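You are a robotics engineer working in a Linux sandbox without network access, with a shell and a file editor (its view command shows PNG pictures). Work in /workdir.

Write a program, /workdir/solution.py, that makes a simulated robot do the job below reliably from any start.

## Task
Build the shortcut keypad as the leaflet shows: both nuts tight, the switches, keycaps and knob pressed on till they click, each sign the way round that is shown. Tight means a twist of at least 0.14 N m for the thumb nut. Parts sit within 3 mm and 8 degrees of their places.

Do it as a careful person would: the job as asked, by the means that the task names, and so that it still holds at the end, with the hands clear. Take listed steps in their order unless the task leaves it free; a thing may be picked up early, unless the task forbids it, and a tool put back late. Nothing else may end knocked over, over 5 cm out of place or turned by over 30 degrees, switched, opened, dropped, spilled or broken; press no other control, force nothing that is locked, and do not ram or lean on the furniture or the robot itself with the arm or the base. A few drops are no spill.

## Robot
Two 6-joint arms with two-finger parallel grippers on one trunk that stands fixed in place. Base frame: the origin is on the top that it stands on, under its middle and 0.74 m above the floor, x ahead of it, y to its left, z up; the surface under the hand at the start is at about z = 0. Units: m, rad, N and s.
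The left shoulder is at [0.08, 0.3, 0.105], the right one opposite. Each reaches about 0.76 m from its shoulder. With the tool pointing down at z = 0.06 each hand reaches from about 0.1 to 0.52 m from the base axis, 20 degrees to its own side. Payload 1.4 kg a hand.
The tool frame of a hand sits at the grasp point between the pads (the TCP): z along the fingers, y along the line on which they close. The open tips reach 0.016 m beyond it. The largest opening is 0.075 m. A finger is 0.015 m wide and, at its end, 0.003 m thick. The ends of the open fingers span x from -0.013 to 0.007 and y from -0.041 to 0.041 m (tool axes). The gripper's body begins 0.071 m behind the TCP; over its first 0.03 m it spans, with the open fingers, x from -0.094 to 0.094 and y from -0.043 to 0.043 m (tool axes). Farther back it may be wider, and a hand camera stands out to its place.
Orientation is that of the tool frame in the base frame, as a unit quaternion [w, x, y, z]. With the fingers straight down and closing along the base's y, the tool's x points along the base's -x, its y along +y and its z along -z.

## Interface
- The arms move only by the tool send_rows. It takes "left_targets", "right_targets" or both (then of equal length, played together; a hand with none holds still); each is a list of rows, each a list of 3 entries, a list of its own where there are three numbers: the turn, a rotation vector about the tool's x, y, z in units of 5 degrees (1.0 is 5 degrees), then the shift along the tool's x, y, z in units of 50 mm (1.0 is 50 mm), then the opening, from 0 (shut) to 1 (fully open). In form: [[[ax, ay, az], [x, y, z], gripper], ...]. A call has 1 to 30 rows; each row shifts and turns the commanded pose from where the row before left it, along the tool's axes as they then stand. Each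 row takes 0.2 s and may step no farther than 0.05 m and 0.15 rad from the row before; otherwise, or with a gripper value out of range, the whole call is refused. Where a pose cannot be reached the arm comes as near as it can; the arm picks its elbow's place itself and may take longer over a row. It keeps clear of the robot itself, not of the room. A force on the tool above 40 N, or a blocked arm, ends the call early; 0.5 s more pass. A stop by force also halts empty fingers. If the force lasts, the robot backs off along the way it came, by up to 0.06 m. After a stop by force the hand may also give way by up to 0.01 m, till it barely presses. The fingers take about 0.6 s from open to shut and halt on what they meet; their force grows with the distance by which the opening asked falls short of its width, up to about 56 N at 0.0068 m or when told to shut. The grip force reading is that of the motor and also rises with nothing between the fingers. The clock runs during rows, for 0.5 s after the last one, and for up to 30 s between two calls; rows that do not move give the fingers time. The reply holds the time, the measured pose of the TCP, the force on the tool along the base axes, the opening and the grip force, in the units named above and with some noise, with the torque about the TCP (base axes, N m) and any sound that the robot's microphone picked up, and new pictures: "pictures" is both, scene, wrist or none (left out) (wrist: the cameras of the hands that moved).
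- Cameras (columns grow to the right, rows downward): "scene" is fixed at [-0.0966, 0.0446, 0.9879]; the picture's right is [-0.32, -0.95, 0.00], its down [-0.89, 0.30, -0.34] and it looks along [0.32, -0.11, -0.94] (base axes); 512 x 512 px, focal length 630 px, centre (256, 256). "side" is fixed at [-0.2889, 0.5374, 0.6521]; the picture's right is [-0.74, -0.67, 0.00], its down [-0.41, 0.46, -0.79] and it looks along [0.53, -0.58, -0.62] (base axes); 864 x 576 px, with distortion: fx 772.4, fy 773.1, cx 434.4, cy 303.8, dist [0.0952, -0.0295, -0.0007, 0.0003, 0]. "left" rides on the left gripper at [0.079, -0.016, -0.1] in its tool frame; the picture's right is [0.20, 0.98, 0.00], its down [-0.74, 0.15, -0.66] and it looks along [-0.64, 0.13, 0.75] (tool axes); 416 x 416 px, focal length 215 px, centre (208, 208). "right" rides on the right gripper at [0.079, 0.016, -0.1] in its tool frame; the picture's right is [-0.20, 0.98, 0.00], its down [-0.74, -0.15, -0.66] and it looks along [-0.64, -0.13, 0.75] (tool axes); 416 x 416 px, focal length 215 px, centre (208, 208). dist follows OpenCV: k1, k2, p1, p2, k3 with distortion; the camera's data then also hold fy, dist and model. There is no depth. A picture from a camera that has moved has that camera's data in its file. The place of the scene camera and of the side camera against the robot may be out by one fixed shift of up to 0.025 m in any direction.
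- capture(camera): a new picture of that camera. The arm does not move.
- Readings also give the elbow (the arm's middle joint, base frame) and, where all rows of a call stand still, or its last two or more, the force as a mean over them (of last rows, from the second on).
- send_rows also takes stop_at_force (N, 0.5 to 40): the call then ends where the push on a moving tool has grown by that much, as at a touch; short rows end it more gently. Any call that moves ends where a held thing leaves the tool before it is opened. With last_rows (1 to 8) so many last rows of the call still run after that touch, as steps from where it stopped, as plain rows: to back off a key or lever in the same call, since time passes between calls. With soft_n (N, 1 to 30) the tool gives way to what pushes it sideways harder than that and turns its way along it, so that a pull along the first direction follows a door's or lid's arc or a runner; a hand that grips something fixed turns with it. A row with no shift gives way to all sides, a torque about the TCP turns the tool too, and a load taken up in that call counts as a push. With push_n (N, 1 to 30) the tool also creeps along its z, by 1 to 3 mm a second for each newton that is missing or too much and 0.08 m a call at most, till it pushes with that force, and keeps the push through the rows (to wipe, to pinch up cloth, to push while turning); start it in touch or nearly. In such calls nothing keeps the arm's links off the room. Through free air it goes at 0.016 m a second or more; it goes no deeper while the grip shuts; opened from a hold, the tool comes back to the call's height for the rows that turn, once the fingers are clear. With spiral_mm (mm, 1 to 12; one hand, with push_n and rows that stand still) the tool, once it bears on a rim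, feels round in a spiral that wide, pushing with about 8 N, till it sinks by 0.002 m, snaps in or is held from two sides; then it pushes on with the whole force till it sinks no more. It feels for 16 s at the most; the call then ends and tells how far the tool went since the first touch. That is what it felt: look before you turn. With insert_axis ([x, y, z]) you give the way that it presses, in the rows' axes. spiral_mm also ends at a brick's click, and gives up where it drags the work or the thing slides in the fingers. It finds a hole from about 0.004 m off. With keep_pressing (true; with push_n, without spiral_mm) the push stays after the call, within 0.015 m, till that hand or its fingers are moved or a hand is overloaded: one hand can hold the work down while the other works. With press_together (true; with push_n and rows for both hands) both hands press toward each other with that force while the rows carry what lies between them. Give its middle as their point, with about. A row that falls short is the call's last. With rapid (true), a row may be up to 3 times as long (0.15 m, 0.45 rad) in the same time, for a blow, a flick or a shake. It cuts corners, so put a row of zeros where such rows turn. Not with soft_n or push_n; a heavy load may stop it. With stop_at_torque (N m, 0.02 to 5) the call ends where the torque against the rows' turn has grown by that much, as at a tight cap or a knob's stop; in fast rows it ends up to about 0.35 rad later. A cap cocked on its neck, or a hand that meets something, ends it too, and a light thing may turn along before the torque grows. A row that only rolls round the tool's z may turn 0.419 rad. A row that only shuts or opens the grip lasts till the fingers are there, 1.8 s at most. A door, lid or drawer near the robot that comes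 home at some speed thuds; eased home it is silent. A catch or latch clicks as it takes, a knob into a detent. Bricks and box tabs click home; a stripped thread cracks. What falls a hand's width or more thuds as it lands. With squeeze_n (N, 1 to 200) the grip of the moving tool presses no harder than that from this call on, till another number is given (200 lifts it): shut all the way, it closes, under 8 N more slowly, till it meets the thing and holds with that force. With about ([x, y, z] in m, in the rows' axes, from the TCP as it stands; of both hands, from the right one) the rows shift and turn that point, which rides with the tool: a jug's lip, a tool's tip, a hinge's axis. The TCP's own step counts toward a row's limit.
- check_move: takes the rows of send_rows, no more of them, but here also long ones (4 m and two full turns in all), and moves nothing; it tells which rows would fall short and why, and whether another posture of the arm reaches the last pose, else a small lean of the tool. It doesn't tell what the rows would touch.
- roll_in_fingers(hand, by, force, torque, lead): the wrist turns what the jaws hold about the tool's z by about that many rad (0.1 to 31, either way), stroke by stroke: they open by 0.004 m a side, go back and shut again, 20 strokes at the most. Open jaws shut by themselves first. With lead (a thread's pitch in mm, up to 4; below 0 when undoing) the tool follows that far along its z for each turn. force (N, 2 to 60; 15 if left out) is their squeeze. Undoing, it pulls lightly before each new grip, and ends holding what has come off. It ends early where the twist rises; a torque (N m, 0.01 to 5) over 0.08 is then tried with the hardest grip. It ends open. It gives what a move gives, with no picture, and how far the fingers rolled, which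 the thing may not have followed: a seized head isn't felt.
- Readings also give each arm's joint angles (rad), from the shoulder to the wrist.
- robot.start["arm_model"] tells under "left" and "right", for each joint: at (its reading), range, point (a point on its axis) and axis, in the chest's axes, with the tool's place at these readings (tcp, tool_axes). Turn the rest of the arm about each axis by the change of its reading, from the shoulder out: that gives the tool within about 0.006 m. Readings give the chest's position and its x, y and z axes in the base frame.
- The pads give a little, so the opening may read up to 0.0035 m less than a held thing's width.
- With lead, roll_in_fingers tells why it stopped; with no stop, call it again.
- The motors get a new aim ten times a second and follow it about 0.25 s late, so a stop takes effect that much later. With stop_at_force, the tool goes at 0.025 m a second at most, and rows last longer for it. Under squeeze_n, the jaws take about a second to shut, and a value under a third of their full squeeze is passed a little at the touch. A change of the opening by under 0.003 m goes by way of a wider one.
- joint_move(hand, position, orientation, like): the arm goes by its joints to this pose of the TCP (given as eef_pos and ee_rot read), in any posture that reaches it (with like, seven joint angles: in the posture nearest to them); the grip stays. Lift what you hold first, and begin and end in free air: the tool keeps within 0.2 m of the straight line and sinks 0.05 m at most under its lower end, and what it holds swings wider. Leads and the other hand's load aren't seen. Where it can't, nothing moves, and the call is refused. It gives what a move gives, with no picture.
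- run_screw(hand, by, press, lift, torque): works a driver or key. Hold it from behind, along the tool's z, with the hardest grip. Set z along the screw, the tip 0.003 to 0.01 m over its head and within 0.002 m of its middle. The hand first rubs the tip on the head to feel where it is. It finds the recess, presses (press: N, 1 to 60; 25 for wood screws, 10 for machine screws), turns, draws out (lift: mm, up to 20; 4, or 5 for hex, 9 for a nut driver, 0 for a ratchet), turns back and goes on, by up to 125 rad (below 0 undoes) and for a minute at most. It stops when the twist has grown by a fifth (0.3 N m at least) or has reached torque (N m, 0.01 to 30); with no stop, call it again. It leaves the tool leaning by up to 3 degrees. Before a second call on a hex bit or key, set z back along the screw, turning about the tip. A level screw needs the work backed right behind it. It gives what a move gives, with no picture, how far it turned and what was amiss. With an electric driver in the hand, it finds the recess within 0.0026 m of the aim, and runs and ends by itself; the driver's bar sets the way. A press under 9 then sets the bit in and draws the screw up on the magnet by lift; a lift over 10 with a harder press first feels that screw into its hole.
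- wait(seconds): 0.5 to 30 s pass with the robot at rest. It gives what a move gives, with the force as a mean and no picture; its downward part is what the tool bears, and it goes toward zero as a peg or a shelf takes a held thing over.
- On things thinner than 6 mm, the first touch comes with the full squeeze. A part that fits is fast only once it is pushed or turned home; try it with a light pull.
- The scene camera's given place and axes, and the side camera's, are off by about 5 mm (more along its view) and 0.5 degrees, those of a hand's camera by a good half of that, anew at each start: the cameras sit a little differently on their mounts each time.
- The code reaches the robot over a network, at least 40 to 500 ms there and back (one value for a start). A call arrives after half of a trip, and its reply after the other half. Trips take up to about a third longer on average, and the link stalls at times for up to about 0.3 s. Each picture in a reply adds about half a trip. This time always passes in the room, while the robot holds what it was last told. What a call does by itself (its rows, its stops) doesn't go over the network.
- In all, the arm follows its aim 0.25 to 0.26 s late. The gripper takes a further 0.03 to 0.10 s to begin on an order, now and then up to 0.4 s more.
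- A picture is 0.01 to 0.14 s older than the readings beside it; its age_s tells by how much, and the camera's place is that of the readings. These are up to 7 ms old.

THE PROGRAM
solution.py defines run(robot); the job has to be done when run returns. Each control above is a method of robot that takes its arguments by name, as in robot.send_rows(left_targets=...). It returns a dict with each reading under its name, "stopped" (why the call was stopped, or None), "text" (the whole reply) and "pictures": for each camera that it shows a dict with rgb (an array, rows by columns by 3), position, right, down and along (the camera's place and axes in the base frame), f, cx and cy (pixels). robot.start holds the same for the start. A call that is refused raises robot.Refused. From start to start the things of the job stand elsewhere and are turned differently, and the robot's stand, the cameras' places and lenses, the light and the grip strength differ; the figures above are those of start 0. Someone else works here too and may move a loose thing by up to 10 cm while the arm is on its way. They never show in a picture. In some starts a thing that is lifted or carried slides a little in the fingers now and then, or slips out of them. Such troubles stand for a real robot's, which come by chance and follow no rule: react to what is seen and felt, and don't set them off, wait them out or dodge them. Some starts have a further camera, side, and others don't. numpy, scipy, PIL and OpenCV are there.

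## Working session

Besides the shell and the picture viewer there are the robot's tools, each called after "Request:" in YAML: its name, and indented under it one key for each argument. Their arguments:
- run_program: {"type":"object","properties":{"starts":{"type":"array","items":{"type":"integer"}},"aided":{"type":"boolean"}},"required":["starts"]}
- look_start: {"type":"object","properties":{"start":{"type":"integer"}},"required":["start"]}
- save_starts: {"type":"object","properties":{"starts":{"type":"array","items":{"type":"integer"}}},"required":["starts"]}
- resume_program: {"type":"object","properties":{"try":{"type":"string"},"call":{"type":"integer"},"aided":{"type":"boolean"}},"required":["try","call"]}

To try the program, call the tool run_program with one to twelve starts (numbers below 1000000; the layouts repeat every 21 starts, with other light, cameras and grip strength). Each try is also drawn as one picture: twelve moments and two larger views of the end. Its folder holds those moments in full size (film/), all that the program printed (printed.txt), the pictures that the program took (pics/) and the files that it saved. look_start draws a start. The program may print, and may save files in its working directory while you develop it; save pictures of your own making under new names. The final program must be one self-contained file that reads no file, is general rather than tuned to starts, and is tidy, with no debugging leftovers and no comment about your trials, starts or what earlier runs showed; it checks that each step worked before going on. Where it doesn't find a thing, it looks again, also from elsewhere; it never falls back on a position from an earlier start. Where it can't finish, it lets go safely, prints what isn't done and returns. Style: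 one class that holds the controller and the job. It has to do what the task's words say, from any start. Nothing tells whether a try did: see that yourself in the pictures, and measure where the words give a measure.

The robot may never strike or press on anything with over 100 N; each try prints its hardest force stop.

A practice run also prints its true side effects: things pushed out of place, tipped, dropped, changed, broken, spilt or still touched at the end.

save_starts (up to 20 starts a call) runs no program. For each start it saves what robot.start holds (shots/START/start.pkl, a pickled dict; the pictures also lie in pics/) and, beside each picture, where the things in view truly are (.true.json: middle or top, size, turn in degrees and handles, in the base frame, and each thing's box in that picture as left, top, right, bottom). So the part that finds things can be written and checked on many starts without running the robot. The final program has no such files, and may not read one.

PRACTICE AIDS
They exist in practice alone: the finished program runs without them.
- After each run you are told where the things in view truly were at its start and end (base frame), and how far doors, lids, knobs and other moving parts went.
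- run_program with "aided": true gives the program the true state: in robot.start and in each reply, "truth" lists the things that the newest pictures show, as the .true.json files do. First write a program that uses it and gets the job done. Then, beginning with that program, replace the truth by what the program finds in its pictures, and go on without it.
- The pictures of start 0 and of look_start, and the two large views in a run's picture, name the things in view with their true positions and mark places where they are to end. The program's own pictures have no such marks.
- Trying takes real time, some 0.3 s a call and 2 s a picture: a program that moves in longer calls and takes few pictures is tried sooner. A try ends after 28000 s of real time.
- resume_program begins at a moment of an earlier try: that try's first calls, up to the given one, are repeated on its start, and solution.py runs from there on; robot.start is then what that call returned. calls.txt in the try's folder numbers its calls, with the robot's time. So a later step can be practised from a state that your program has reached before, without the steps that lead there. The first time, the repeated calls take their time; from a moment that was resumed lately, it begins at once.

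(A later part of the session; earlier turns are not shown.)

```bash
cd /workdir; cat src/00_head.py src/10_math.py src/15_shapes.py src/20_arm.py
```

```text
"""Builds the shortcut keypad with two soft arms and their hand cameras.

Lengths are in m and angles in rad, except in the tables of shapes, which are in mm.
A pose is a 4 x 4 matrix.  The keypad's frame lies on the table midway between its studs,
with x toward the knob and y away from the wooden strip.
"""
import itertools
import re

import cv2
import numpy as np
from numpy.linalg import inv, norm
from scipy.ndimage import maximum_filter
from scipy.signal import fftconvolve
from scipy.spatial import ConvexHull, cKDTree
from scipy.spatial.transform import Rotation

MM = 1e-3
DEG = np.pi / 180
JOINTS = [0, 1, 3, 4, 5, 6]
FULL_GAP = 0.075
FLAT = [0, 0, 1, 0, 0, -1]
DOWN = np.diag([-1.0, 1.0, -1.0, 1.0])

# Friction: how far a joint trails its aim while it moves, and how far it may at rest.
SLIDE = np.array([3.5, 7, 4.5, 5, 5, 5]) * 1e-3
STICK = np.array([8, 18, 10, 13, 13, 13]) * 1e-3
BACKLASH = np.array([2.2, 0, 0, 0, 0, 0]) * 1e-3
STIFFNESS = np.array([80, 80, 80, 10, 10, 10])
LINK_MASSES = np.array([0, 1.3, 1.2, 0.4, 0.4, 0.7])

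# Errors of an arm, usual value and spread.  The rows: joint offsets, sag per N m of gravity,
# twist of the arm's foot, twist of the camera's mount.
USUAL_ERRORS = np.array([[0, 0, 24, 0, 0, 0], [0, 1.2, 0, 24, 35, 0],
                         [0, 0, 0, 0, -14, 0], [0, 0, 0, 0, 0, 0]]) * 1e-3
ERROR_SPREAD = np.array([[25, 20, 20, 55, 40, 35], [0, 1, 1.5, 6, 10, 0],
                         [8, 8, 6, 8, 8, 0], [0.4, 0.4, 0.4, 3, 3, 3]]) * 1e-3

# Joint angles of the views over the table; the same angles give the mirrored pose on the right.
SURVEY = [[-0.9, -0.4, 1.9, 1.4, 1.8, -1.7], [-0.1, -0.3, 1.9, 1.4, 1.9, -1.5],
          [0.9, 0.0, 1.8, 1.3, 2.0, -1.8], [1.1, -0.3, 1.9, 1.4, 1.7, -1.3],
          [0.9, 0.4, 1.2, 1.35, 1.6, 0.0], [0.6, -0.2, 1.9, 1.3, 1.3, 1.4],
          [0.5, -0.3, 2.0, 1.3, 1.1, 1.9], [0.3, -0.3, 2.0, 1.3, 1.3, 1.8],
          [-0.7, -0.3, 1.9, 1.0, 1.3, 1.8], [-0.9, 0.0, 1.8, 1.3, 1.1, 1.7],
          [-1.6, -0.3, 2.0, 1.3, 1.2, 1.5], [-1.3, -0.3, 1.8, 1.4, 1.3, 1.1]]
PARK = np.array([-0.9, -0.1, 1.7, 1.4, 1.57, 0.0])

# Outlines of the left hand's fingers as its camera sees them: x, outward from the pad, z.
FINGERS = np.array([[[13.1, 15.9, -47.7], [9.7, 6.2, -17.2], [5.2, 3.1, 15.2],
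                     [5.2, 0.3, 15.2], [-8.3, -0.1, 11.6], [-41.0, 0.8, -36.6]],
                    [[12.8, 13.4, -48.1], [9.5, 4.6, -16.4], [5.8, 2.9, 14.8],
                     [5.8, 0.1, 14.8], [-7.2, 0.4, 15.3], [-41.9, -0.5, -36.1]]]) * MM
# Cross sections of a finger from its tip up: z, least x, greatest x, thickness.
FINGER_SECTIONS = np.array([[15.2, -8, 5.5, 3], [-17, -29, 9.6, 5.5],
                            [-48, -46, 13, 15], [-68, -50, 16, 29]]) * MM
TIP = 15.2 * MM
PAD = -1.3 * MM
CRUISE = 0.085
OPENING = 15 * MM
HOVER = 35 * MM
GIVE = 0.1 * MM
TIGHT = 0.3
HOPS = [(0, 0), (0, 0), (1.2, 0), (-1.2, 0), (0, 1.2), (0, -1.2), (2, 1), (-2, -1), (2, -1), (-2, 1)]


class Record:
    """A plain bundle of named values."""

    def __init__(self, **values):
        vars(self).update(values)


def turn(vector):
    """Rotation matrices of rotation vectors."""
    vector = np.asarray(vector, float)
    angle = norm(vector, axis=-1)[..., None, None] + 1e-30
    skew = np.cross(np.eye(3), vector[..., None, :]) / angle
    return np.eye(3) + np.sin(angle) * skew + (1 - np.cos(angle)) * skew @ skew


def frame(rotation, position):
    """Poses of rotations and positions."""
    rotation, position = np.asarray(rotation, float), np.asarray(position, float)
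    pose = np.zeros(np.broadcast_shapes(rotation.shape[:-2], position.shape[:-1]) + (4, 4))
    pose[..., :3, :3], pose[..., :3, 3], pose[..., 3, 3] = rotation, position, 1
    return pose


def twist(vector):
    """Poses of six numbers: a shift and a rotation vector."""
    vector = np.asarray(vector, float)
    return frame(turn(vector[..., 3:]), vector[..., :3])


def untwist(pose):
    return np.r_[pose[:3, 3], Rotation.from_matrix(pose[:3, :3]).as_rotvec()]


def level(x=0.0, y=0.0, z=0.0, yaw=0.0):
    """Poses that are only shifted and turned about z."""
    return twist(np.stack(np.broadcast_arrays(x, y, z, 0, 0, yaw), -1))


def heading(pose):
    return np.arctan2(pose[..., 1, 0], pose[..., 0, 0])


def wrap(angle):
    return (angle + np.pi) % (2 * np.pi) - np.pi


def levelled(pose):
    return level(*pose[:3, 3], heading(pose))


def at_height(pose, z):
    return level(0, 0, z - pose[2, 3]) @ pose


def backed(tool, distance):
    """A pose of the tool, drawn back along its fingers."""
    return tool @ level(z=-distance)


def carry(pose, points):
    """The points of a frame, seen from outside it."""
    return points @ np.swapaxes(pose[..., :3, :3], -1, -2) + pose[..., None, :3, 3]


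def unit(vectors):
    return vectors / (norm(vectors, axis=-1, keepdims=True) + 1e-12)


def span(half, step):
    """Even steps from -half to half."""
    return np.linspace(-half, half, 2 * round(half / step) + 1)


def grid(*ranges):
    """All combinations of the ranges' values, one row for each range."""
    return np.reshape(np.meshgrid(*ranges, indexing='ij'), (len(ranges), -1))


def edge_points(corners, counts):
    """Points spread along a line through the corners, each with the line's direction."""
    points = [a + np.outer((np.arange(n) + 1) / (n + 1), b - a)
              for a, b, n in zip(corners, corners[1:], counts)]
    return np.vstack(points), np.repeat(unit(np.diff(corners, axis=0)), counts, axis=0)


def correlate(image, kernel):
    return fftconvolve(image, kernel[::-1, ::-1].conj(), 'same').real


def oblong(length, width, z=0.0, x=0.0, y=0.0, corner=0.0):
    """The corners of a rectangle, which may be cut off."""
    a, b = length / 2, width / 2
    half = [[a, corner - b], [a, b - corner], [a - corner, b], [corner - a, b]] if corner else [[a, -b], [a, b]]
    return np.array([[x + sign * u, y + sign * v, z] for sign in (1, -1) for u, v in half])


def circle(diameter, z=0.0, x=0.0, count=24):
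    angles = np.arange(count) * 2 * np.pi / count
    return np.c_[x + diameter / 2 * np.cos(angles), diameter / 2 * np.sin(angles), np.full(count, z)]


def drawn(corners, step=1.5):
    """The edges of a flat figure: rows of point, direction, and the normals of the faces that meet there."""
    corners = np.vstack([corners, corners[0]])
    points, tangents = edge_points(corners, np.ceil(norm(np.diff(corners, axis=0), axis=1) / step).astype(int))
    return np.c_[points * MM, tangents, np.tile(FLAT, (len(points), 1))]


def solid(*rings, step=1.5):
    """The edges of the convex body round these corners; each one shows only where it is on the outline."""
    hull, rows = ConvexHull(np.vstack(rings)), []
    normals = hull.equations[:, :3]
    for face, corner in np.ndindex(hull.neighbors.shape):
        other, ends = hull.neighbors[face, corner], hull.points[np.delete(hull.simplices[face], corner)]
        if other > face and normals[face] @ normals[other] < 0.999:
            points, tangents = edge_points(ends, [int(np.ceil(norm(ends[1] - ends[0]) / step))])
            rows.append(np.c_[points * MM, tangents, np.tile(np.r_[normals[face], normals[other]], (len(points), 1))])
    return np.vstack(rows)


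def sign(*halves, upright=False):
    """The edges of a keycap's sign, from one half of each of its figures."""
    figures = [np.array(half + [(x, -y) for x, y in half[::-1] if y]) for half in halves]
    return [drawn(np.c_[figure[:, ::-1] if upright else figure, [10.2] * len(figure)], 1.2) for figure in figures]


def part(name, kind, colour, x=0.0, edges=()):
    """A part, with x as its place along the keypad.  Its frame lies in the middle of its underside."""
    return Record(name=name, kind=kind, colour=np.array(colour), x=x * MM, pose=None, slot=None,
                  shape=np.vstack([*kind.edges, *edges]))


def likeness(colours, wanted):
    """How like a wanted colour these are, from 0 to 1.  Light and glare change much but the hue."""
    chroma, own = ((rgb @ np.exp(2j * np.pi / 3 * np.arange(3))) for rgb in (colours, wanted))
    change = (chroma - own) * np.exp(-1j * np.angle(own))
    shade = np.log((colours.mean(-1) + 20) / (wanted.mean() + 20))
    misfit = np.stack([change.real / (20 + 0.6 * abs(own)), change.imag / (18 + 0.12 * abs(own)), shade / 0.85])
    return 1 / (1 + norm(misfit, axis=0) ** 4)


def kind(size, turns, edges, patch=None, handle=0, floor=0, force=3, **lengths):
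    """What parts of a kind share.  So many turns leave it the same, and its patch has the part's colour.

    handle, width, tips: where along it the fingers hold it, how far apart, and how far above its underside.
    entry, seat: the height of its underside where it first meets the keypad, and where it ends.
    """
    low, high = np.array(size).T * MM
    patch = np.array(patch or size).T * MM
    return Record(middle=(low + high) / 2, half=(high - low) / 2, top=high[2], turns=turns, edges=edges,
                  patch=Record(middle=patch.mean(0), half=(patch[1] - patch[0]) / 2), long=high[0] > 0.1,
                  handle=handle * MM, floor=floor * MM, force=force,
                  **{name: length * MM for name, length in lengths.items()})


def block(length, width, height):
    return [(-length / 2, length / 2), (-width / 2, width / 2), (0, height)]


SLOTS = [-60, -36, -12, 12, 36, 60]
STUDS = [-95, 95]
BASE = kind([(-113, 113), (-45, 29), (0, 12)], 1,
            [solid(oblong(222, 72, 3, y=-8), oblong(224.7, 74, 12.7, y=-8), step=6),
             drawn(np.array([[-112, -31, 13.2], [112, -31, 13.2]]), 12),
             *(solid(circle(13, 14.5, x, 16), circle(13, 18, x, 16), step=2) for x in STUDS),
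             *(solid(circle(5.2, 19, x, 12), circle(5.2, 36.2, x, 12)) for x in STUDS)],
            patch=[(-113, 113), (-44, -31), (0, 12)], seat=0)
BOARD = kind(block(210, 44, 2), 1,
             [solid(oblong(209.8, 43.8, 0), oblong(209.8, 43.8, 2), step=5),
              *(drawn(oblong(4.5, 2.8, 2, x, 13), 2.5) for x in SLOTS),
              *(drawn(oblong(2.8, 2.8, 2, x)) for x in SLOTS[:5]),
              solid(oblong(11.3, 11.3, 2, SLOTS[5]), oblong(11.3, 11.3, 8.8, SLOTS[5]), step=2),
              solid(circle(6, 9, SLOTS[5], 12), circle(6, 18, SLOTS[5], 12), step=2),
              *(drawn(circle(13, 3.5, x, 16), 4) for x in STUDS)],
             handle=SLOTS[5], width=11.3, tips=3, floor=2, entry=37, seat=18, force=5)
PLATE = kind(block(214, 48, 4), 2,
             [drawn(oblong(214, 48, 4, corner=2), 5),
              *(drawn(oblong(14.2, 14.2, 4, x), 4) for x in SLOTS),
              *(drawn(circle(5.8, 4, x, 8), 4) for x in STUDS)], width=48, tips=-4, entry=37, seat=21, force=6)
NUT = kind(block(21, 21, 13), 0,
           [solid(circle(21.5, 3.3), circle(21.5, 12.8), step=3), drawn(circle(5.4, 12.8, 0, 8), 4)],
           width=21.5, tips=4, entry=37, seat=29.7)
SWITCH = kind(block(15, 15, 16), 4,
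              [solid(oblong(13.4, 13.4), oblong(15.8, 15.8, 8.5), oblong(12.3, 12.3, 12), step=2)],
              width=15.5, tips=7, entry=25, seat=19.7, force=15)
CAP = kind(block(17.5, 17.5, 11), 1,
           [solid(oblong(18.5, 18.5, corner=1), oblong(15.5, 15.5, 10, corner=1), step=2)],
           width=18, tips=3, entry=35.7, seat=31.5, force=15)
KNOB = kind(block(21, 21, 17), 0, [solid(circle(21.2), circle(21, 15.8), step=3)],
            width=21, tips=5, entry=36.5, seat=28, force=15)


MAST = solid(circle(100, 0, count=32), circle(100, 42, count=32), step=5)


def leaflet():
    """The parts in the order in which the leaflet has them put together."""
    return [part('base', BASE, (160, 118, 88)),
            part('board', BOARD, (66, 136, 86)),
            part('plate', PLATE, (190, 198, 205)),
            part('first nut', NUT, (122, 102, 33), STUDS[0]),
            part('second nut', NUT, (122, 102, 33), STUDS[1]),
            part('red switch', SWITCH, (173, 57, 52), SLOTS[0]),
            part('blue switch', SWITCH, (52, 101, 180), SLOTS[1]),
            part('yellow switch', SWITCH, (218, 196, 58), SLOTS[2]),
            part('green switch', SWITCH, (55, 126, 70), SLOTS[3]),
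            part('brown switch', SWITCH, (115, 83, 61), SLOTS[4]),
            part('teal keycap', CAP, (70, 156, 155), SLOTS[0],
                 sign([(-4.2, 3.7), (-2.2, 3.7)], [(-2.6, 0), (3.9, 3.9)])),
            part('orange keycap', CAP, (233, 141, 60), SLOTS[1], sign([(-2.5, 3.4), (3.9, 0)])),
            part('purple keycap', CAP, (135, 105, 186), SLOTS[2],
                 sign([(-5.1, 3.8), (0.2, 0)], [(-0.4, 3.8), (5.2, 0)])),
            part('pink keycap', CAP, (236, 164, 194), SLOTS[3], sign([(-3.8, 1.5), (-1.2, 1.5), (2.8, 4.2)])),
            part('cream keycap', CAP, (210, 210, 196), SLOTS[4],
                 sign([(-3.7, 4.2), (-2.3, 4.2)], [(-0.6, 4.1), (4.2, 0)], upright=True)),
            part('knob', KNOB, (34, 36, 40), SLOTS[5])]


class Stuck(Exception):
    """The job cannot go on."""


class Mishap(Exception):
    """A step went wrong and may be tried again."""


class KeypadBuilder:
    """The controller of both arms, and the job."""

    def __init__(self, robot):
        self.robot = robot
        self.reply = robot.start
        self.arms = [self.make_arm('left', 1), self.make_arm('right', -1)]
        self.sounds = []
        self.views = []
        self.things = leaflet()
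        self.base, self.board, self.plate = self.things[:3]
        self.base.slot = np.eye(4)
        self.fixtures = []
        self.clutter = None
        self.busy = None

    def note(self, *what):
        pass

    # ------------------------------------------------------------------ kinematics

    def make_arm(self, name, side):
        start = self.robot.start
        model, picture = start['arm_model'][name], start['pictures'][name]
        chest = np.array([0, 0, start['chest position'][2]])
        home = np.array(model['at'])[JOINTS]
        tool_axes = Rotation.from_matrix(np.array(model['tool_axes']).T).as_matrix()
        camera_axes = np.c_[picture['right'], picture['down'], picture['along']]
        camera = frame(Rotation.from_matrix(camera_axes).as_matrix(), picture['position'])
        tcp = frame(tool_axes, model['tcp'] + chest)
        lens = np.array([[picture['f'], 0, picture['cx'] - 0.5],
                         [0, picture['f'], picture['cy'] - 0.5], [0, 0, 1]])
        return Record(name=name, side=side, home=home, limits=np.array(model['range'])[JOINTS],
                      points=np.array(model['point'])[JOINTS] + chest,
                      axes=unit(np.array(model['axis'])[JOINTS]), tcp=tcp, lens=lens,
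                      mount=inv(tcp) @ camera, errors=USUAL_ERRORS.copy(), motor=home.copy(),
                      link=home.copy(), aim=home.copy(), opening=1.0, gap=FULL_GAP, load=None, hold=None)

    @staticmethod
    def chain(arm, joints):
        """The tool's pose as the motors tell it, with each joint's axis and a point on it."""
        spins = turn(arm.axes * (joints - arm.home)[..., None])
        steps = frame(spins, arm.points - (spins @ arm.points[..., None])[..., 0])
        poses = np.stack(list(itertools.accumulate(np.moveaxis(steps, -3, 0), np.matmul)), -3)
        axes = (poses[..., :3, :3] @ arm.axes[..., None])[..., 0]
        points = (poses[..., :3, :3] @ arm.points[..., None])[..., 0] + poses[..., :3, 3]
        return poses[..., 5, :, :] @ arm.tcp, axes, points

    def jacobian(self, arm, joints, offset=np.eye(4)):
        tcp, axes, points = self.chain(arm, joints)
        shifts = np.cross(axes, (tcp @ offset)[..., None, :3, 3] - points)
        return np.swapaxes(np.concatenate([shifts, axes], -1), -1, -2)

    def tool(self, arm, joints=None, errors=None):
        """The tool's true pose: the joints are off, and they sag under the links' weight."""
        joints = arm.link if joints is None else joints
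        offset, sag, foot, _ = np.moveaxis(arm.errors if errors is None else errors, -2, 0)
        tcp, axes, points = self.chain(arm, joints)
        middles = points.copy()
        middles[..., 1:3, :] = (points[..., 1:3, :] + points[..., 2:4, :]) / 2
        middles[..., 5, :] = (tcp @ [-0.04, 0, -0.12, 1])[..., :3]
        beyond = np.triu(np.tile(LINK_MASSES, (6, 1)))
        levers = beyond @ middles - beyond.sum(1)[:, None] * points
        torques = (axes * np.cross(levers, [0, 0, -9.81])).sum(-1)
        return twist(foot) @ self.chain(arm, joints + offset + sag * torques)[0]

    def solve(self, arm, goal, margin=0.03):
        """The joints that truly put the tool at the goals, and which goals they reach."""
        wrist = goal @ [-0.044, 0, -0.166, 1]
        bearing = np.arctan2(wrist[..., 1] - arm.points[0, 1], wrist[..., 0] - arm.points[0, 0])
        roll = wrap(np.arctan2(-goal[..., 0, 1], goal[..., 1, 1]) - bearing)
        joints = np.stack(np.broadcast_arrays(-bearing * arm.side, 0.3, 1.6, 1.2, 1.57, roll * arm.side), -1)
        for _ in range(12):
            pose = self.tool(arm, joints)
            skew = np.cross(pose[..., :3, :3], goal[..., :3, :3], axis=-2).sum(-1) / 2
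            error = np.concatenate([(goal - pose)[..., :3, 3], skew], -1)
            if abs(error).max() < 1e-5:
                break
            jacobian = self.jacobian(arm, joints)
            flipped = np.swapaxes(jacobian, -1, -2)
            step = np.linalg.solve(flipped @ jacobian + 1e-6 * np.eye(6), flipped @ error[..., None])[..., 0]
            joints = joints + step / np.maximum(1, abs(step).max(-1, keepdims=True) / 0.5)
        inside = (joints > arm.limits[:, 0] + margin) & (joints < arm.limits[:, 1] - margin)
        return joints, inside.all(-1) & (abs(error).max(-1) < 2e-4)

    # ------------------------------------------------------------------ motion

    def read_joints(self, arm):
        """The joint readings, made finer by the reading of the tool's pose."""
        joints = np.array(self.reply[arm.name + '_joint angles'])[JOINTS]
        w, x, y, z = self.reply[arm.name + '_ee_rot']
        pose = self.chain(arm, joints)[0]
        error = np.r_[self.reply[arm.name + '_eef_pos'] - pose[:3, 3],
                      (Rotation.from_quat([x, y, z, w]) * Rotation.from_matrix(pose[:3, :3].T)).as_rotvec()]
        weights = 1 / np.repeat([5e-5, 6e-4], 3)
        system = self.jacobian(arm, joints) * weights[:, None]
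        return joints + np.linalg.solve(system.T @ system + np.eye(6) / 5e-4 ** 2, system.T @ (error * weights))

    def rows(self, arm, path):
        poses = self.chain(arm, np.vstack([arm.aim, path]))[0]
        steps = [untwist(step) for step in inv(poses[:-1]) @ poses[1:]]
        return [[(step[3:] / (5 * DEG)).tolist(), (step[:3] / 0.05).tolist(), arm.opening] for step in steps]

    def send(self, arm, path, free=True, look=False, **options):
        """Plays joint aims, one a row.  In free air, a joint cannot trail by more than friction holds."""
        path = list(path) + [path[-1]] * look
        if len(path) > 30:
            self.send(arm, path[:24], free, **options)
            return self.send(arm, path[24:], free, look, **options)
        self.reply = self.robot.send_rows(**{arm.name + '_targets': self.rows(arm, path)},
                                          pictures='wrist' if look else 'none', **options)
        self.sounds += re.findall('snap|click|pop|thud|crack', str(self.reply.get('heard', '')))
        motor = self.read_joints(arm)
        moved, lag = motor - arm.motor, path[-1] - motor
        short = any('out of reach' in key for key in self.reply)
        if self.reply['stopped']:
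            lag = 0 * lag
        elif free or short:
            slid = abs(moved) > 0.003 + 2 * BACKLASH
            lag = np.clip(lag, np.where(slid & (moved > 0), 0.3 * SLIDE, -STICK),
                          np.where(slid & (moved < 0), -0.3 * SLIDE, STICK))
        arm.motor, arm.aim = motor, motor + lag
        arm.link = np.clip(arm.link, motor - BACKLASH, motor + BACKLASH)
        arm.gap = self.reply[arm.name + '_finger_gap']
        if arm.load and arm.gap < arm.load.kind.width - 5 * MM:
            raise Mishap('the %s slipped out of the fingers' % arm.load.name)
        if self.reply['stopped'] and 'stop_at_torque' not in options:
            raise Mishap('the %s arm was stopped: %s' % (arm.name, self.reply['stopped']))
        if short:
            self.note('short', [value for key, value in self.reply.items() if 'out of reach' in key])
        return self.make_view(arm) if look else None

    def route(self, arm, stops, pace=1.0):
        """Aims on straight lines in joint space, the last beyond the goal by what friction will take."""
        last = stops[-1] - ([arm.link] + list(stops))[-2]
        stops, path = [arm.aim, *stops[:-1], stops[-1] + np.tanh(last / 0.01) * (SLIDE + BACKLASH)], []
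        for start, goal in zip(stops, stops[1:]):
            poses = self.chain(arm, np.linspace(start, goal, 21))[0]
            steps = np.array([untwist(step) for step in inv(poses[:-1]) @ poses[1:]]) * 20
            count = max(norm(steps[:, :3], axis=1).max() / 0.04, norm(steps[:, 3:], axis=1).max() / 0.135)
            path += [*np.linspace(start, goal, int(count / pace) + 2)[1:], goal]
        return path[:-1]

    def glide(self, arm, joints, pace=1.0, **options):
        return self.send(arm, self.route(arm, [joints], pace), rapid=pace > 1, **options)

    def move(self, arm, pose, **options):
        return self.glide(arm, self.above(arm, pose)[0], **options)

    def above(self, arm, pose, rise=0.0):
        """The joints for poses raised by so much; where the wrist would end its range, the tool tips outward."""
        pose = level(0, 0, rise) @ pose
        across = unit(np.cross(pose[..., :3, 3] - arm.points[0], [0, 0, 1]))
        joints, reached = self.solve(arm, pose)
        for _ in range(6):
            excess = np.clip(joints[..., 3:4] - arm.limits[3, 1] + 0.05, 0, 0.3)
            if excess.max() < 0.015:
                break
            pose = frame(turn(across * excess) @ pose[..., :3, :3], pose[..., :3, 3])
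            joints, reached = self.solve(arm, pose)
        return joints, reached

    def grip(self, arm, gap, **options):
        arm.opening = float(np.clip(gap / FULL_GAP, 0, 1))
        return self.send(arm, [arm.aim], free=False, **options)

    def landing(self, arm, offset, height, joints=None):
        """The joints that bring a frame on the tool to a height by the shoulder alone."""
        joints = (arm.link if joints is None else joints).copy()
        for _ in range(3):
            joints[1] += (height - (self.tool(arm, joints) @ offset)[2, 3]) / self.jacobian(arm, joints, offset)[2, 1]
        return joints

    def trim(self, arm, offset, goal, tolerance, lever=0.01, sinking=False):
        """Nudges single joints past their friction till a frame on the tool is at the goal, or would be after
        sinking.  A turn about z counts by how far it moves the end of the lever."""
        for _ in range(10):
            joints = self.landing(arm, offset, goal[2, 3]) if sinking else arm.link
            pose, jacobian = self.tool(arm, joints) @ offset, self.jacobian(arm, joints, offset)
            error = np.r_[(goal - pose)[:3, 3], 0, 0, wrap(heading(goal) - heading(pose))]
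            used = [0, 1, 2, 5] if abs(error[5]) * lever > 2 * tolerance else [0, 1, 2]
            step = np.zeros(6)
            step[used] = np.linalg.solve(jacobian[np.ix_(used, used)], error[used])
            step[1] *= not sinking
            needed = abs(step) * np.r_[norm(jacobian[:3 - sinking, :5], axis=0), 1] > tolerance
            self.note('  trim', error[[0, 1, 2, 5]] / MM, step / MM, (arm.aim - arm.motor) / MM)
            way, lag = np.sign(step), arm.aim - arm.motor
            near = norm(error[:3]) < tolerance and not needed[5]
            if near or not needed.any() or (abs(lag) > 1.6 * STICK).any():
                break
            slack = way * (arm.link - arm.motor) + BACKLASH
            nudge = np.maximum(way * lag + np.maximum(0.6 * abs(step), 0.0012), SLIDE + slack + abs(step))
            self.send(arm, [arm.motor + np.where(needed, way * nudge, lag * [1, 0.3, 0.3, 0.3, 0.3, 0.3])], free=False)

    def sink(self, arm, offset, height, **options):
        """Lowers a frame on the tool by the shoulder alone, so that the other joints stay as they are."""
        start = arm.motor + (arm.aim - arm.motor) * [0.6, 1, 0, 0.3, 0.3, 0.3]
        end, shoulder = start.copy(), self.landing(arm, offset, height)[1]
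        end[1] = shoulder + SLIDE[1] * np.sign(shoulder - arm.link[1])
        return self.send(arm, np.linspace(start, end, 3), free=False, **options)

    def press(self, arm, pose, force, pace=0.3, **options):
        """Aims at a pose and so far beyond it that the tool pushes straight down with a force."""
        joints = self.above(arm, pose)[0]
        return self.glide(arm, joints - force * self.jacobian(arm, joints)[2] / STIFFNESS, pace, free=False, **options)
```

```bash
cd /workdir; cat src/30_camera.py src/40_find.py
```

```text
    # ------------------------------------------------------------------ pictures

    def make_view(self, arm):
        view = Record(arm=arm, image=np.asarray(self.reply['pictures'][arm.name]['rgb'], np.float32),
                      joints=arm.link.copy(), gap=arm.gap)
        self.place_view(view)
        return view

    def place_view(self, view):
        """Works out where a picture was taken from, and which of its pixels the gripper leaves free."""
        arm = view.arm
        view.tool = self.tool(arm, view.joints)
        view.camera = view.tool @ twist(arm.errors[3]) @ arm.mount
        view.free = np.zeros(view.image.shape[:2], np.uint8)
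        view.free[3:int(0.69 * len(view.free)), 3:-3] = 1
        for side, pair in itertools.product((-1, 1), zip(FINGER_SECTIONS, FINGER_SECTIONS[1:])):
            corners = [[x, side * (view.gap / 2 + y), z] for z, low, high, thick in pair
                       for x in (low - MM, high + MM) for y in (-0.6 * MM, thick + MM)]
            self.cover(view, carry(view.tool, np.array(corners) + [0, 0, MM]))

    @staticmethod
    def project(view, points):
        seen = carry(inv(view.camera), points) @ view.arm.lens.T
        return seen[..., :2] / np.maximum(seen[..., 2:], 1e-3)

    def cover(self, view, points):
        hull = cv2.convexHull(self.project(view, points).clip(-2000, 2000).astype(np.float32))
        cv2.fillConvexPoly(view.free, hull.round().astype(np.int32), 0)

    @staticmethod
    def flatten(view, plane, size, pixel):
        """The picture as if seen from straight above a plane (rows along y), and each pixel's worth."""
        width, height = size
        to_plane = np.array([[pixel, 0, -pixel * (width - 1) / 2], [0, pixel, -pixel * (height - 1) / 2],
                             [0, 0, 0], [0, 0, 1]])
        to_camera = (inv(view.camera) @ plane @ to_plane)[:3]
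        warp = view.arm.lens @ to_camera
        image = cv2.warpPerspective(view.image, warp, size, flags=cv2.WARP_INVERSE_MAP | cv2.INTER_CUBIC)
        free = cv2.warpPerspective(view.free, warp, size, flags=cv2.WARP_INVERSE_MAP | cv2.INTER_NEAREST)
        columns, rows = np.arange(width, dtype=np.float32), np.arange(height, dtype=np.float32)[:, None]
        x, y, z = (a * columns + b * rows + c for a, b, c in to_camera.astype(np.float32))
        distance = np.sqrt(x * x + y * y + z * z)
        above = (inv(plane) @ view.camera)[2, 3]
        return image, free * (z > 0) * (distance < 0.45) * np.float32(above * 0.25 ** 2) / distance ** 3

    def find_edges(self, view, points, tangents, reach):
        """For points of a model: how far off the best edge lies, along which normal, and how clear it is."""
        pixels = self.project(view, points)
        along = unit(self.project(view, points + 1e-4 * tangents) - pixels)
        normals = np.c_[along[:, 1], -along[:, 0]]
        offsets = np.arange(-reach - 1, reach + 1.01, 0.25)
        grid = pixels[:, None] + normals[:, None] * offsets[:, None]
        profile = sum(cv2.remap(view.image, (grid + shift * along[:, None]).astype(np.float32), None,
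                                cv2.INTER_CUBIC) for shift in (-0.8, 0, 0.8)) / 3
        slope, offsets = norm(profile[:, 4:] - profile[:, :-4], axis=2), offsets[3:-3]
        before, middle, after = slope[:, :-2], slope[:, 1:-1], slope[:, 2:]
        merit = (middle >= before) * (middle > after) * np.sqrt(middle) * np.exp(-0.5 * (offsets / reach) ** 2)
        best = np.arange(len(points)), merit.argmax(1)
        fraction = (before - after)[best] / np.minimum((before - 2 * middle + after)[best], -1e-6) / 2
        weight = (merit[best] > 0) * middle[best] / (middle[best] + 10)
        return offsets[best[1]] + 0.25 * fraction.clip(-1, 1), normals, weight

    def visible(self, view, shape, poses):
        """The pixels of a shape's edge points at these poses, and which of them the camera can see."""
        pixels = self.project(view, carry(poses, shape[:, :3])).clip(0, len(view.free) - 1)
        column, row = np.moveaxis(pixels.round().astype(int), -1, 0)
        sight = (inv(poses) @ view.camera)[..., None, :3, 3] - shape[:, :3]
        outline = (sight * shape[:, 6:9]).sum(-1) * (sight * shape[:, 9:]).sum(-1) < 0
        return pixels, outline & (view.free[row, column] > 0)

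    def score(self, views, shape, poses, blur=1.0):
        """How well a shape's edges lie on the pictures' edges at each of the poses, from 0 to 1."""
        total, count = 0.0, 0.05 * len(shape)
        for view in views:
            smooth = cv2.GaussianBlur(view.image, (0, 0), blur) * blur
            pixels, seen = self.visible(view, shape, poses)
            along = unit(self.project(view, carry(poses, shape[:, :3] + 1e-4 * shape[:, 3:6])) - pixels)
            down, right = (cv2.remap(slope, pixels.astype(np.float32), None, cv2.INTER_LINEAR)
                           for slope in np.gradient(smooth, axis=(0, 1)))
            across = norm(right * along[..., 1:] - down * along[..., :1], axis=-1)
            aslant = norm(right * along[..., :1] + down * along[..., 1:], axis=-1)
            total = total + (seen * np.sqrt(across / (across + 2 * aslant + 4))).sum(-1)
            count = count + seen.sum(-1)
        return (total / count) ** 2

    def search(self, views, shape, poses, spread, blur=1.0):
        """Fits a shape from the best of many rough poses; gives the pose and its score."""
        scores = np.concatenate([self.score(views, shape, part, blur)
                                 for part in np.array_split(poses, len(poses) // 2000 + 1)])
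        fits = np.array([self.track(views, shape, poses[i], spread, (3, 2, 1.5, 1.5)) for i in np.argsort(-scores)[:3]])
        scores = self.score(views, shape, fits, 0.7)
        return fits[scores.argmax()], scores.max()

    def track(self, views, shape, pose, spread, reaches):
        """Fits a shape's edges to the pictures.  The spread (mm and degrees, in the shape's frame) says how
        far the pose may be off."""
        spread = np.asarray(spread) * np.repeat([MM, DEG], 3)
        change = np.zeros(6)
        for reach in reaches:
            slopes, offsets, weights, now = [], [], [], pose @ twist(change * spread)
            for view in views:
                seen = self.visible(view, shape, now)[1]
                if seen.sum() < 4:
                    continue
                offset, normals, weight = self.find_edges(
                    view, carry(now, shape[seen, :3]), shape[seen, 3:6] @ now[:3, :3].T, reach)
                nudged = pose @ twist((change + 1e-3 * np.eye(7, 6, -1)) * spread)
                moved = (self.project(view, carry(nudged, shape[seen, :3])) * normals).sum(-1)
                slopes.append((moved[1:] - moved[0]).T / 1e-3)
                offsets.append(offset)
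                weights.append(weight)
            if not slopes:
                return pose
            slope, offset, weight = np.vstack(slopes), np.concatenate(offsets), np.concatenate(weights)
            step, scale = np.zeros(6), 0.25 * reach
            for _ in range(4):
                trust = weight / (scale ** 2 + (offset - slope @ step) ** 2)
                step = np.linalg.solve(slope.T @ (slope * trust[:, None]) + np.eye(6),
                                       slope.T @ (trust * offset) - change)
            change = change + step
        return pose @ twist(change * spread)

    # ------------------------------------------------------------------ calibration

    def calibrate_mount(self, arm):
        """Finds the camera's place on the hand from the open fingers, which all its pictures have in common."""
        views = [view for view in self.views if view.arm is arm]
        still = Record(arm=arm, image=np.median([view.image for view in views], 0), camera=arm.mount,
                       free=np.ones_like(views[0].free))
        edges = [edge_points((corners + [0, FULL_GAP / 2, 0]) * [1, side * arm.side, 1], [10, 8, 2, 3, 14])
                 for side, corners in zip((-1, 1), FINGERS)]
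        points, tangents = (np.vstack(part) for part in zip(*edges))
        seen = inv(arm.mount)
        shape = np.c_[carry(seen, points), tangents @ seen[:3, :3].T, np.tile(FLAT, (len(points), 1))]
        shifts = level(*grid(span(4.5, 0.75), span(4.5, 0.75), span(12, 1.5)) * MM)
        pose, fitting = self.search([still], shape, arm.mount @ shifts, [1, 1, 3, 0.2, 0.2, 0.2], 1.5)
        arm.mount = arm.mount @ inv(pose) @ arm.mount
        return fitting

    def match_features(self):
        """Pairs of rays from two pictures that point at the same bit of the table or of what lies on it."""
        sift = cv2.SIFT_create(600, contrastThreshold=0.008)
        found, matches = [], []
        for view in self.views:
            middle = view.camera[:2, 3] + 0.1 * view.camera[:2, 2]
            image, worth = self.flatten(view, level(*middle), (560, 560), MM)
            grey = cv2.cvtColor(image, cv2.COLOR_RGB2GRAY).clip(0, 255).astype(np.uint8)
            mask = cv2.erode((worth > 0.2).astype(np.uint8), np.ones((15, 15)), borderValue=0)
            keys = list({key.pt: key for key in sift.detect(grey, mask) if key.size < 16}.values())
            for key in keys:
                key.angle = 0
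            keys, looks = sift.compute(grey, keys)
            if len(keys) > 2:
                places = middle + (np.array([key.pt for key in keys]) - 279.75) * MM
                rays = carry(inv(view.camera), np.c_[places, np.zeros(len(keys))])
                found.append((view, places, rays, np.sqrt(looks / looks.sum(1, keepdims=True))))
        for (a, (_, places, rays, looks)), (b, other) in itertools.combinations(enumerate(found), 2):
            unlike = np.sqrt(np.maximum(2 - 2 * looks @ other[3].T, 0))
            unlike[abs(places[:, None] - other[1]).max(2) > 0.06] = 0.75
            partner, (best, second) = unlike.argmin(1), np.partition(unlike, 1, axis=1).T[:2]
            mutual = unlike.argmin(0)[partner] == np.arange(len(partner))
            for i in np.flatnonzero(mutual & (best < 0.8 * second) & (best < 0.5)):
                matches.append(((a, b), (rays[i], other[2][partner[i]])))
        return [entry[0] for entry in found], *(np.array(part) for part in zip(*matches))

    def calibrate_arms(self):
        """Fits both arms' errors so that matched rays meet, the lowest of them on the table."""
        views, pairs, rays = self.match_features()
        spread = np.array([ERROR_SPREAD] * 2)
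        basis = np.diag(spread.ravel())[spread.ravel() > 0].reshape(-1, *spread.shape)
        state = np.zeros(len(basis))
        for scale in np.array([20, 16, 12, 8, 5, 3, 2, 1.5, 1, 1, 0.7, 0.7, 0.5, 0.5]) * MM:
            nudged = state + 1e-4 * np.eye(len(state) + 1, len(state), -1)
            errors = USUAL_ERRORS + np.tensordot(nudged, basis, 1)
            cameras = np.zeros((len(errors), len(views), 4, 4))
            for arm, own in zip(self.arms, np.moveaxis(errors[:, None], 2, 0)):
                index = [i for i, view in enumerate(views) if view.arm is arm]
                joints = np.array([views[i].joints for i in index])
                cameras[:, index] = self.tool(arm, joints, own) @ twist(own[..., 3, :]) @ arm.mount
            directions = np.einsum('...ij,...j', cameras[:, :, :3, :3][:, pairs], rays)
            slants, eyes = directions[..., :2] / directions[..., 2:], cameras[:, :, :3, 3][:, pairs]
            hits = eyes[..., :2] - slants * eyes[..., 2:]
            apart, parallax = hits[:, :, 0] - hits[:, :, 1], unit(slants[:, :, 0] - slants[:, :, 1])
            misses = np.stack([(apart * parallax).sum(-1),
                               apart[..., 0] * parallax[..., 1] - apart[..., 1] * parallax[..., 0]], -1)
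            sunk, aside = misses[0].T
            height = -sunk / (norm(slants[0, :, 0] - slants[0, :, 1], axis=1) + 1e-9)
            meet = (abs(height - 0.01) < 0.025 + 5 * scale) / (1 + (aside / scale) ** 2) ** 2
            cells = np.unique((hits[0, :, 0] // 0.02).clip(-99, 99) @ [1000, 1], return_inverse=True)[1]
            meet = meet / (1 + np.bincount(cells, meet)[cells] / 15)
            low = meet / (1 + (sunk / (scale * np.where(sunk > 0, 4, 1))) ** 2) ** 2
            weight = np.c_[low, meet].ravel() / max(scale / 2, 0.5 * MM) ** 2
            slope = (misses[1:] - misses[0]).reshape(len(state), -1).T / 1e-4
            state = state - np.linalg.solve(slope.T @ (slope * weight[:, None]) + np.eye(len(state)),
                                            slope.T @ (weight * misses[0].ravel()) + state)
        for arm, own in zip(self.arms, USUAL_ERRORS + np.tensordot(state, basis, 1)):
            arm.errors = own
        return np.mean(abs(aside) < MM)

    def calibrate(self):
        fingers = [self.calibrate_mount(arm) for arm in self.arms]
        for _ in range(2):
            for view in self.views:
                self.place_view(view)
            agreeing = self.calibrate_arms()
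        for view in self.views:
            self.place_view(view)
        return fingers, agreeing

    def survey(self):
        for arm in self.arms:
            self.views.append(self.send(arm, [arm.aim], look=True))
            self.glide(arm, PARK)
        for arm in self.arms:
            for joints in SURVEY:
                self.views.append(self.glide(arm, np.array(joints), look=True))
            self.glide(arm, PARK)

    # ------------------------------------------------------------------ finding the parts

    def chart(self, views, middle, half, pixel):
        """A map of the table round a point, with the direction of its edges as a doubled angle."""
        size = tuple(int(2 * extent / pixel) for extent in np.broadcast_to(half, 2))
        total, edges, weight = 0.0, 0.0, 1e-12
        for view in views:
            image, worth = self.flatten(view, level(*middle, 9 * MM), size, pixel)
            worth = cv2.erode(worth.astype(np.float32), np.ones((3, 3))) ** 4
            down, right = np.gradient(image, axis=(0, 1))
            field = ((down - 1j * right) ** 2).sum(2) / ((down ** 2 + right ** 2).sum(2) + 50)
            total, edges, weight = total + image * worth[..., None], edges + field * worth, weight + worth
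        places = np.stack(np.meshgrid(*(pixel * (np.arange(n) - (n - 1) / 2) for n in size)), -1) + middle
        image, edges = (total / weight[..., None]).clip(0, 255).astype(np.uint8), edges / weight
        offsets = np.add.outer(1j * span(15 * MM, pixel), span(15 * MM, pixel))
        ring = np.exp(-0.5 * ((abs(offsets) - 9.5 * MM) / (2.5 * MM)) ** 2 + 2j * np.angle(offsets))
        arcs = [ring * np.exp(6 * np.cos(np.angle(offsets) - angle * DEG)) for angle in range(0, 360, 45)]
        closed = np.sort([-correlate(edges, arc / abs(arc).sum()) for arc in arcs], 0)
        return Record(image=image, plain=cv2.medianBlur(image, 7), edges=edges, seen=weight > 1e-5, places=places,
                      pixel=pixel, spots=cv2.GaussianBlur(closed[:3].mean(0), (0, 0), 1))

    @staticmethod
    def peaks(response, chart, count):
        """The rows and columns of a map's highest peaks."""
        highest = maximum_filter(response, int(20 * MM / chart.pixel))
        rows, columns = np.nonzero((response == highest) & (response > 0) & chart.seen)
        best = np.argsort(-response[rows, columns])[:count]
        return rows[best], columns[best]

    def spot_small(self, thing, chart):
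        """Rough poses where the map has the part's colour inside a small outline, and how closed that is."""
        response = chart.spots * likeness(chart.plain, thing.colour) * ~self.taken(chart.places, thing)
        best = self.peaks(response - 0.04, chart, 4)
        return zip(level(*chart.places[best].T), np.minimum(chart.spots[best] / 0.3, 1) ** 0.5)

    def spot_long(self, thing, chart):
        """Rough poses where the map has the part's colour and edges that run like its outline."""
        kind, alike = thing.kind, likeness(chart.image, thing.colour) * chart.seen
        x, y = np.meshgrid(*[span(0.135, chart.pixel)] * 2)
        yaws, responses = np.arange(0, 360 if kind is BASE else 180, 3) * DEG, []
        for yaw in yaws:
            own = np.stack([x, y], -1) @ turn([0, 0, yaw])[:2, :2]
            past = abs(own - kind.middle[:2]) - kind.half[:2]
            outline = np.exp(-0.5 * (past.max(2) / (3 * MM)) ** 2 + 2j * yaw) * np.where(past.argmax(2), 1, -2)
            outside = (abs(own - kind.patch.middle[:2]) - kind.patch.half[:2]).max(2)
            body = (outside < 0) - 0.5 * ((outside > 0) & (outside < kind.patch.half[1] / 2))
            responses.append(correlate(chart.edges, outline / abs(outline).sum()).clip(0)
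                             * correlate(alike, body / body.sum()).clip(0))
        best = self.peaks(np.max(responses, 0), chart, 3)
        return level(*chart.places[best].T, 5 * MM * (kind is not BASE), yaws[np.argmax(responses, 0)[best]])

    def taken(self, places, sought):
        """Which places on the table lie under other parts."""
        under = np.zeros(places.shape[:-1], bool)
        for thing in self.things:
            if thing is not sought and thing.pose is not None:
                own = (places - thing.pose[:2, 3]) @ thing.pose[:2, :2]
                under |= (abs(own - thing.kind.middle[:2]) < thing.kind.half[:2] + 4 * MM).all(-1)
        return under

    def best_views(self, views, point, count):
        worths = np.array([self.flatten(view, level(*point), (5, 5), 4 * MM)[1].min() for view in views])
        return [views[i] for i in np.argsort(-worths)[:count] if worths[i] > 0.3 * worths.max()]

    def examine_small(self, thing, views, rough, closed=1.0):
        """Fits a small part near a rough pose; gives how sure that is, from 0 to 1, and the pose."""
        x, y, yaw = grid(span(6, 1.5), span(6, 1.5), np.arange(0, 360 / (thing.kind.turns or 360), 15))
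        poses = level(rough[0, 3] + x * MM, rough[1, 3] + y * MM, rough[2, 3], yaw * DEG)
        fits = []
        for view in self.best_views(views, rough[:3, 3], 3):
            pose, score = self.search([view], thing.shape, poses, [2, 2, 0.5, 0.1, 0.1, 8])
            fits.append((score * self.coloured(thing, [view], pose), pose))
        if not fits:
            return 0.0, rough
        return closed * np.mean(sorted(fit[0] for fit in fits)[-2:]), max(fits, key=lambda fit: fit[0])[1]

    def examine_long(self, thing, views, rough):
        """The same for a long part, which may lie raised or aslant."""
        views = [view for view in views if self.visible(view, thing.shape, rough)[1].sum() > 40]
        views = sorted(views, key=lambda view: norm(view.camera[:3, 3] - rough[:3, 3]))[:4]
        if not views:
            return 0.0, rough
        flat = thing.kind is BASE
        x, y, z, yaw = grid(span(8, 2), span(8 if flat else 4, 2), [0] if flat else [-5, 0, 5], span(2, 2))
        poses = rough @ level(x * MM, y * MM, z * MM, yaw * DEG)
        pose, score = self.search(views, thing.shape, poses, [3, 3, 1, 0.3, 0.3, 2] if flat else [3, 3, 4, 10, 3, 2], 1.3)
        return score * self.coloured(thing, views, pose), pose

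    def coloured(self, thing, views, pose):
        """How well the pictures show a part's colour where the part would be."""
        length, width = (thing.kind.patch.half[:2] * 1.6 / MM).astype(int)
        plane = pose @ level(*thing.kind.patch.middle[:2], min(thing.kind.top, 9 * MM))
        patches = [self.flatten(view, plane, (length, width), MM) for view in views]
        colours = np.vstack([image[worth > 0] for image, worth in patches])
        return np.percentile(likeness(colours, thing.colour), 70) if len(colours) > 20 else 0.0

    def find(self, thing, views, chart):
        """All that may be the part on a map, the surest first: how sure it is, and the pose."""
        if thing.kind.long:
            fits = [self.examine_long(thing, views, rough @ level(yaw=yaw))
                    for rough in self.spot_long(thing, chart) for yaw in (0, np.pi)[:1 + (thing.kind is BOARD)]]
        else:
            fits = [self.examine_small(thing, views, *spot) for spot in self.spot_small(thing, chart)]
        return sorted((fit for fit in fits if fit[0] > (0.33 if thing.kind.long else 0.2)), key=lambda fit: -fit[0])

    def find_parts(self):
        """Finds what it can in the survey, and what else stands on the table."""
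        wide = self.chart(self.views, (0.26, 0.0), (0.32, 0.7), 3 * MM)
        for thing in (self.plate, self.board, self.base):
            fits = self.find(thing, self.views, wide)
            thing.pose = fits[0][1] if fits else None
            if not fits and not self.locate(thing):
                raise Stuck('the %s is nowhere to be seen' % thing.name)
        near = self.chart(self.views, (0.24, self.plate.pose[1, 3]), (0.28, 0.39), 1.5 * MM)
        fits = [(*fit, thing) for thing in self.things[3:] for fit in self.find(thing, self.views, near)]
        for _, pose, thing in sorted(fits, key=lambda fit: -fit[0]):
            if thing.pose is None and not self.taken(pose[:2, 3], thing):
                thing.pose = pose
        self.find_fixtures(wide)

    def find_fixtures(self, chart):
        """Notes what to keep clear of: the robot's feet and mast, the leaflet, the next kit, and dark bars."""
        white, (x, y) = chart.image.min(2).astype(np.float32), self.plate.pose[:2, 3]
        feet = level(*grid(x + np.arange(30, 130, 2) * MM, y, 0, span(14, 1) * DEG))
        beyond, before = (cv2.remap(white, ((carry(feet, grid(side * MM, span(0.18, 0.005), 0).T)[..., :2]
                                             - chart.places[0, 0]) / chart.pixel).astype(np.float32), None,
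                                    cv2.INTER_LINEAR) for side in (5, -5))
        foot = feet[np.median(beyond - before, 1).argmax()]
        self.fixtures = [(foot @ twist([0, 0, 0, 0, 0.5, 0]) @ level(0.05, 0, 0.15), [0.05, 0.27, 0.17], 0),
                         (level(0.36, y - 0.75), [0.16, 0.36, 0.06], 0), (level(0.36, y - 0.9), [0.16, 0.36, 0.11], 0),
                         ]
        views = [view for view in self.views if self.visible(view, MAST, np.eye(4))[1].sum() > 25]
        mast = self.search(views, MAST, level(*grid(span(21, 3), span(21, 3)) * MM), [3, 3, 1, 0.1, 0.1, 0.1], 1.3)[0]
        self.fixtures += [(mast, [0, 0, height], radius) for height, radius in ((0.05, 0.051), (0.1, 0.036), (0.4, 0.025))]
        for arm in self.arms:
            foot = twist(arm.errors[2]) @ level(*arm.points[0, :2])
            self.fixtures += [(foot, [0.033, 0.1, 0.003], 0), (foot, [0, 0, 0.14], 0.04)]
        grey = cv2.cvtColor(chart.image, cv2.COLOR_RGB2GRAY)
        under = maximum_filter(self.taken(chart.places, None), 3)
        self.clutter = cKDTree(chart.places[(grey < 0.72 * cv2.medianBlur(grey, 15)) & chart.seen & ~under])

    def locate(self, thing):
        """Looks for a part again: first round where it was, then all over the table."""
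        rounds = [(self.views, (0.26, 0.0), (0.32, 0.7))]
        if thing.pose is not None:
            middle = thing.pose[:2, 3]
            nearest = sorted(self.views, key=lambda view: norm(view.camera[:2, 3] + 0.06 * view.camera[:2, 2] - middle))
            rounds.insert(0, (nearest[:5], middle, 0.14 + thing.kind.half[0]))
        for earlier, middle, half in rounds:
            views = [self.travel(view.arm, view.joints, look=True) for view in self.views if view in earlier]
            fits = self.find(thing, views, self.chart(views, middle, half, (3 if thing.kind.long else 1.5) * MM))
            if fits:
                thing.pose = fits[0][1]
                return True
        thing.pose = None
        return False

    def confirm(self, thing, view):
        """Finds a part in a close picture, near where it was; of its equal poses, keeps the nearest."""
        examine = self.examine_long if thing.kind.long else self.examine_small
        sure, pose = examine(thing, [view], thing.pose)
        self.note('confirm', thing.name, sure, (pose - thing.pose)[:3, 3] / MM, view, thing.shape, pose)
        if sure < (0.26 if thing.kind.long else 0.18):
            return False
        step = 2 * np.pi / (thing.kind.turns or 1000)
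        thing.pose = pose @ level(yaw=step * round(wrap(heading(thing.pose) - heading(pose)) / step))
        return True
```

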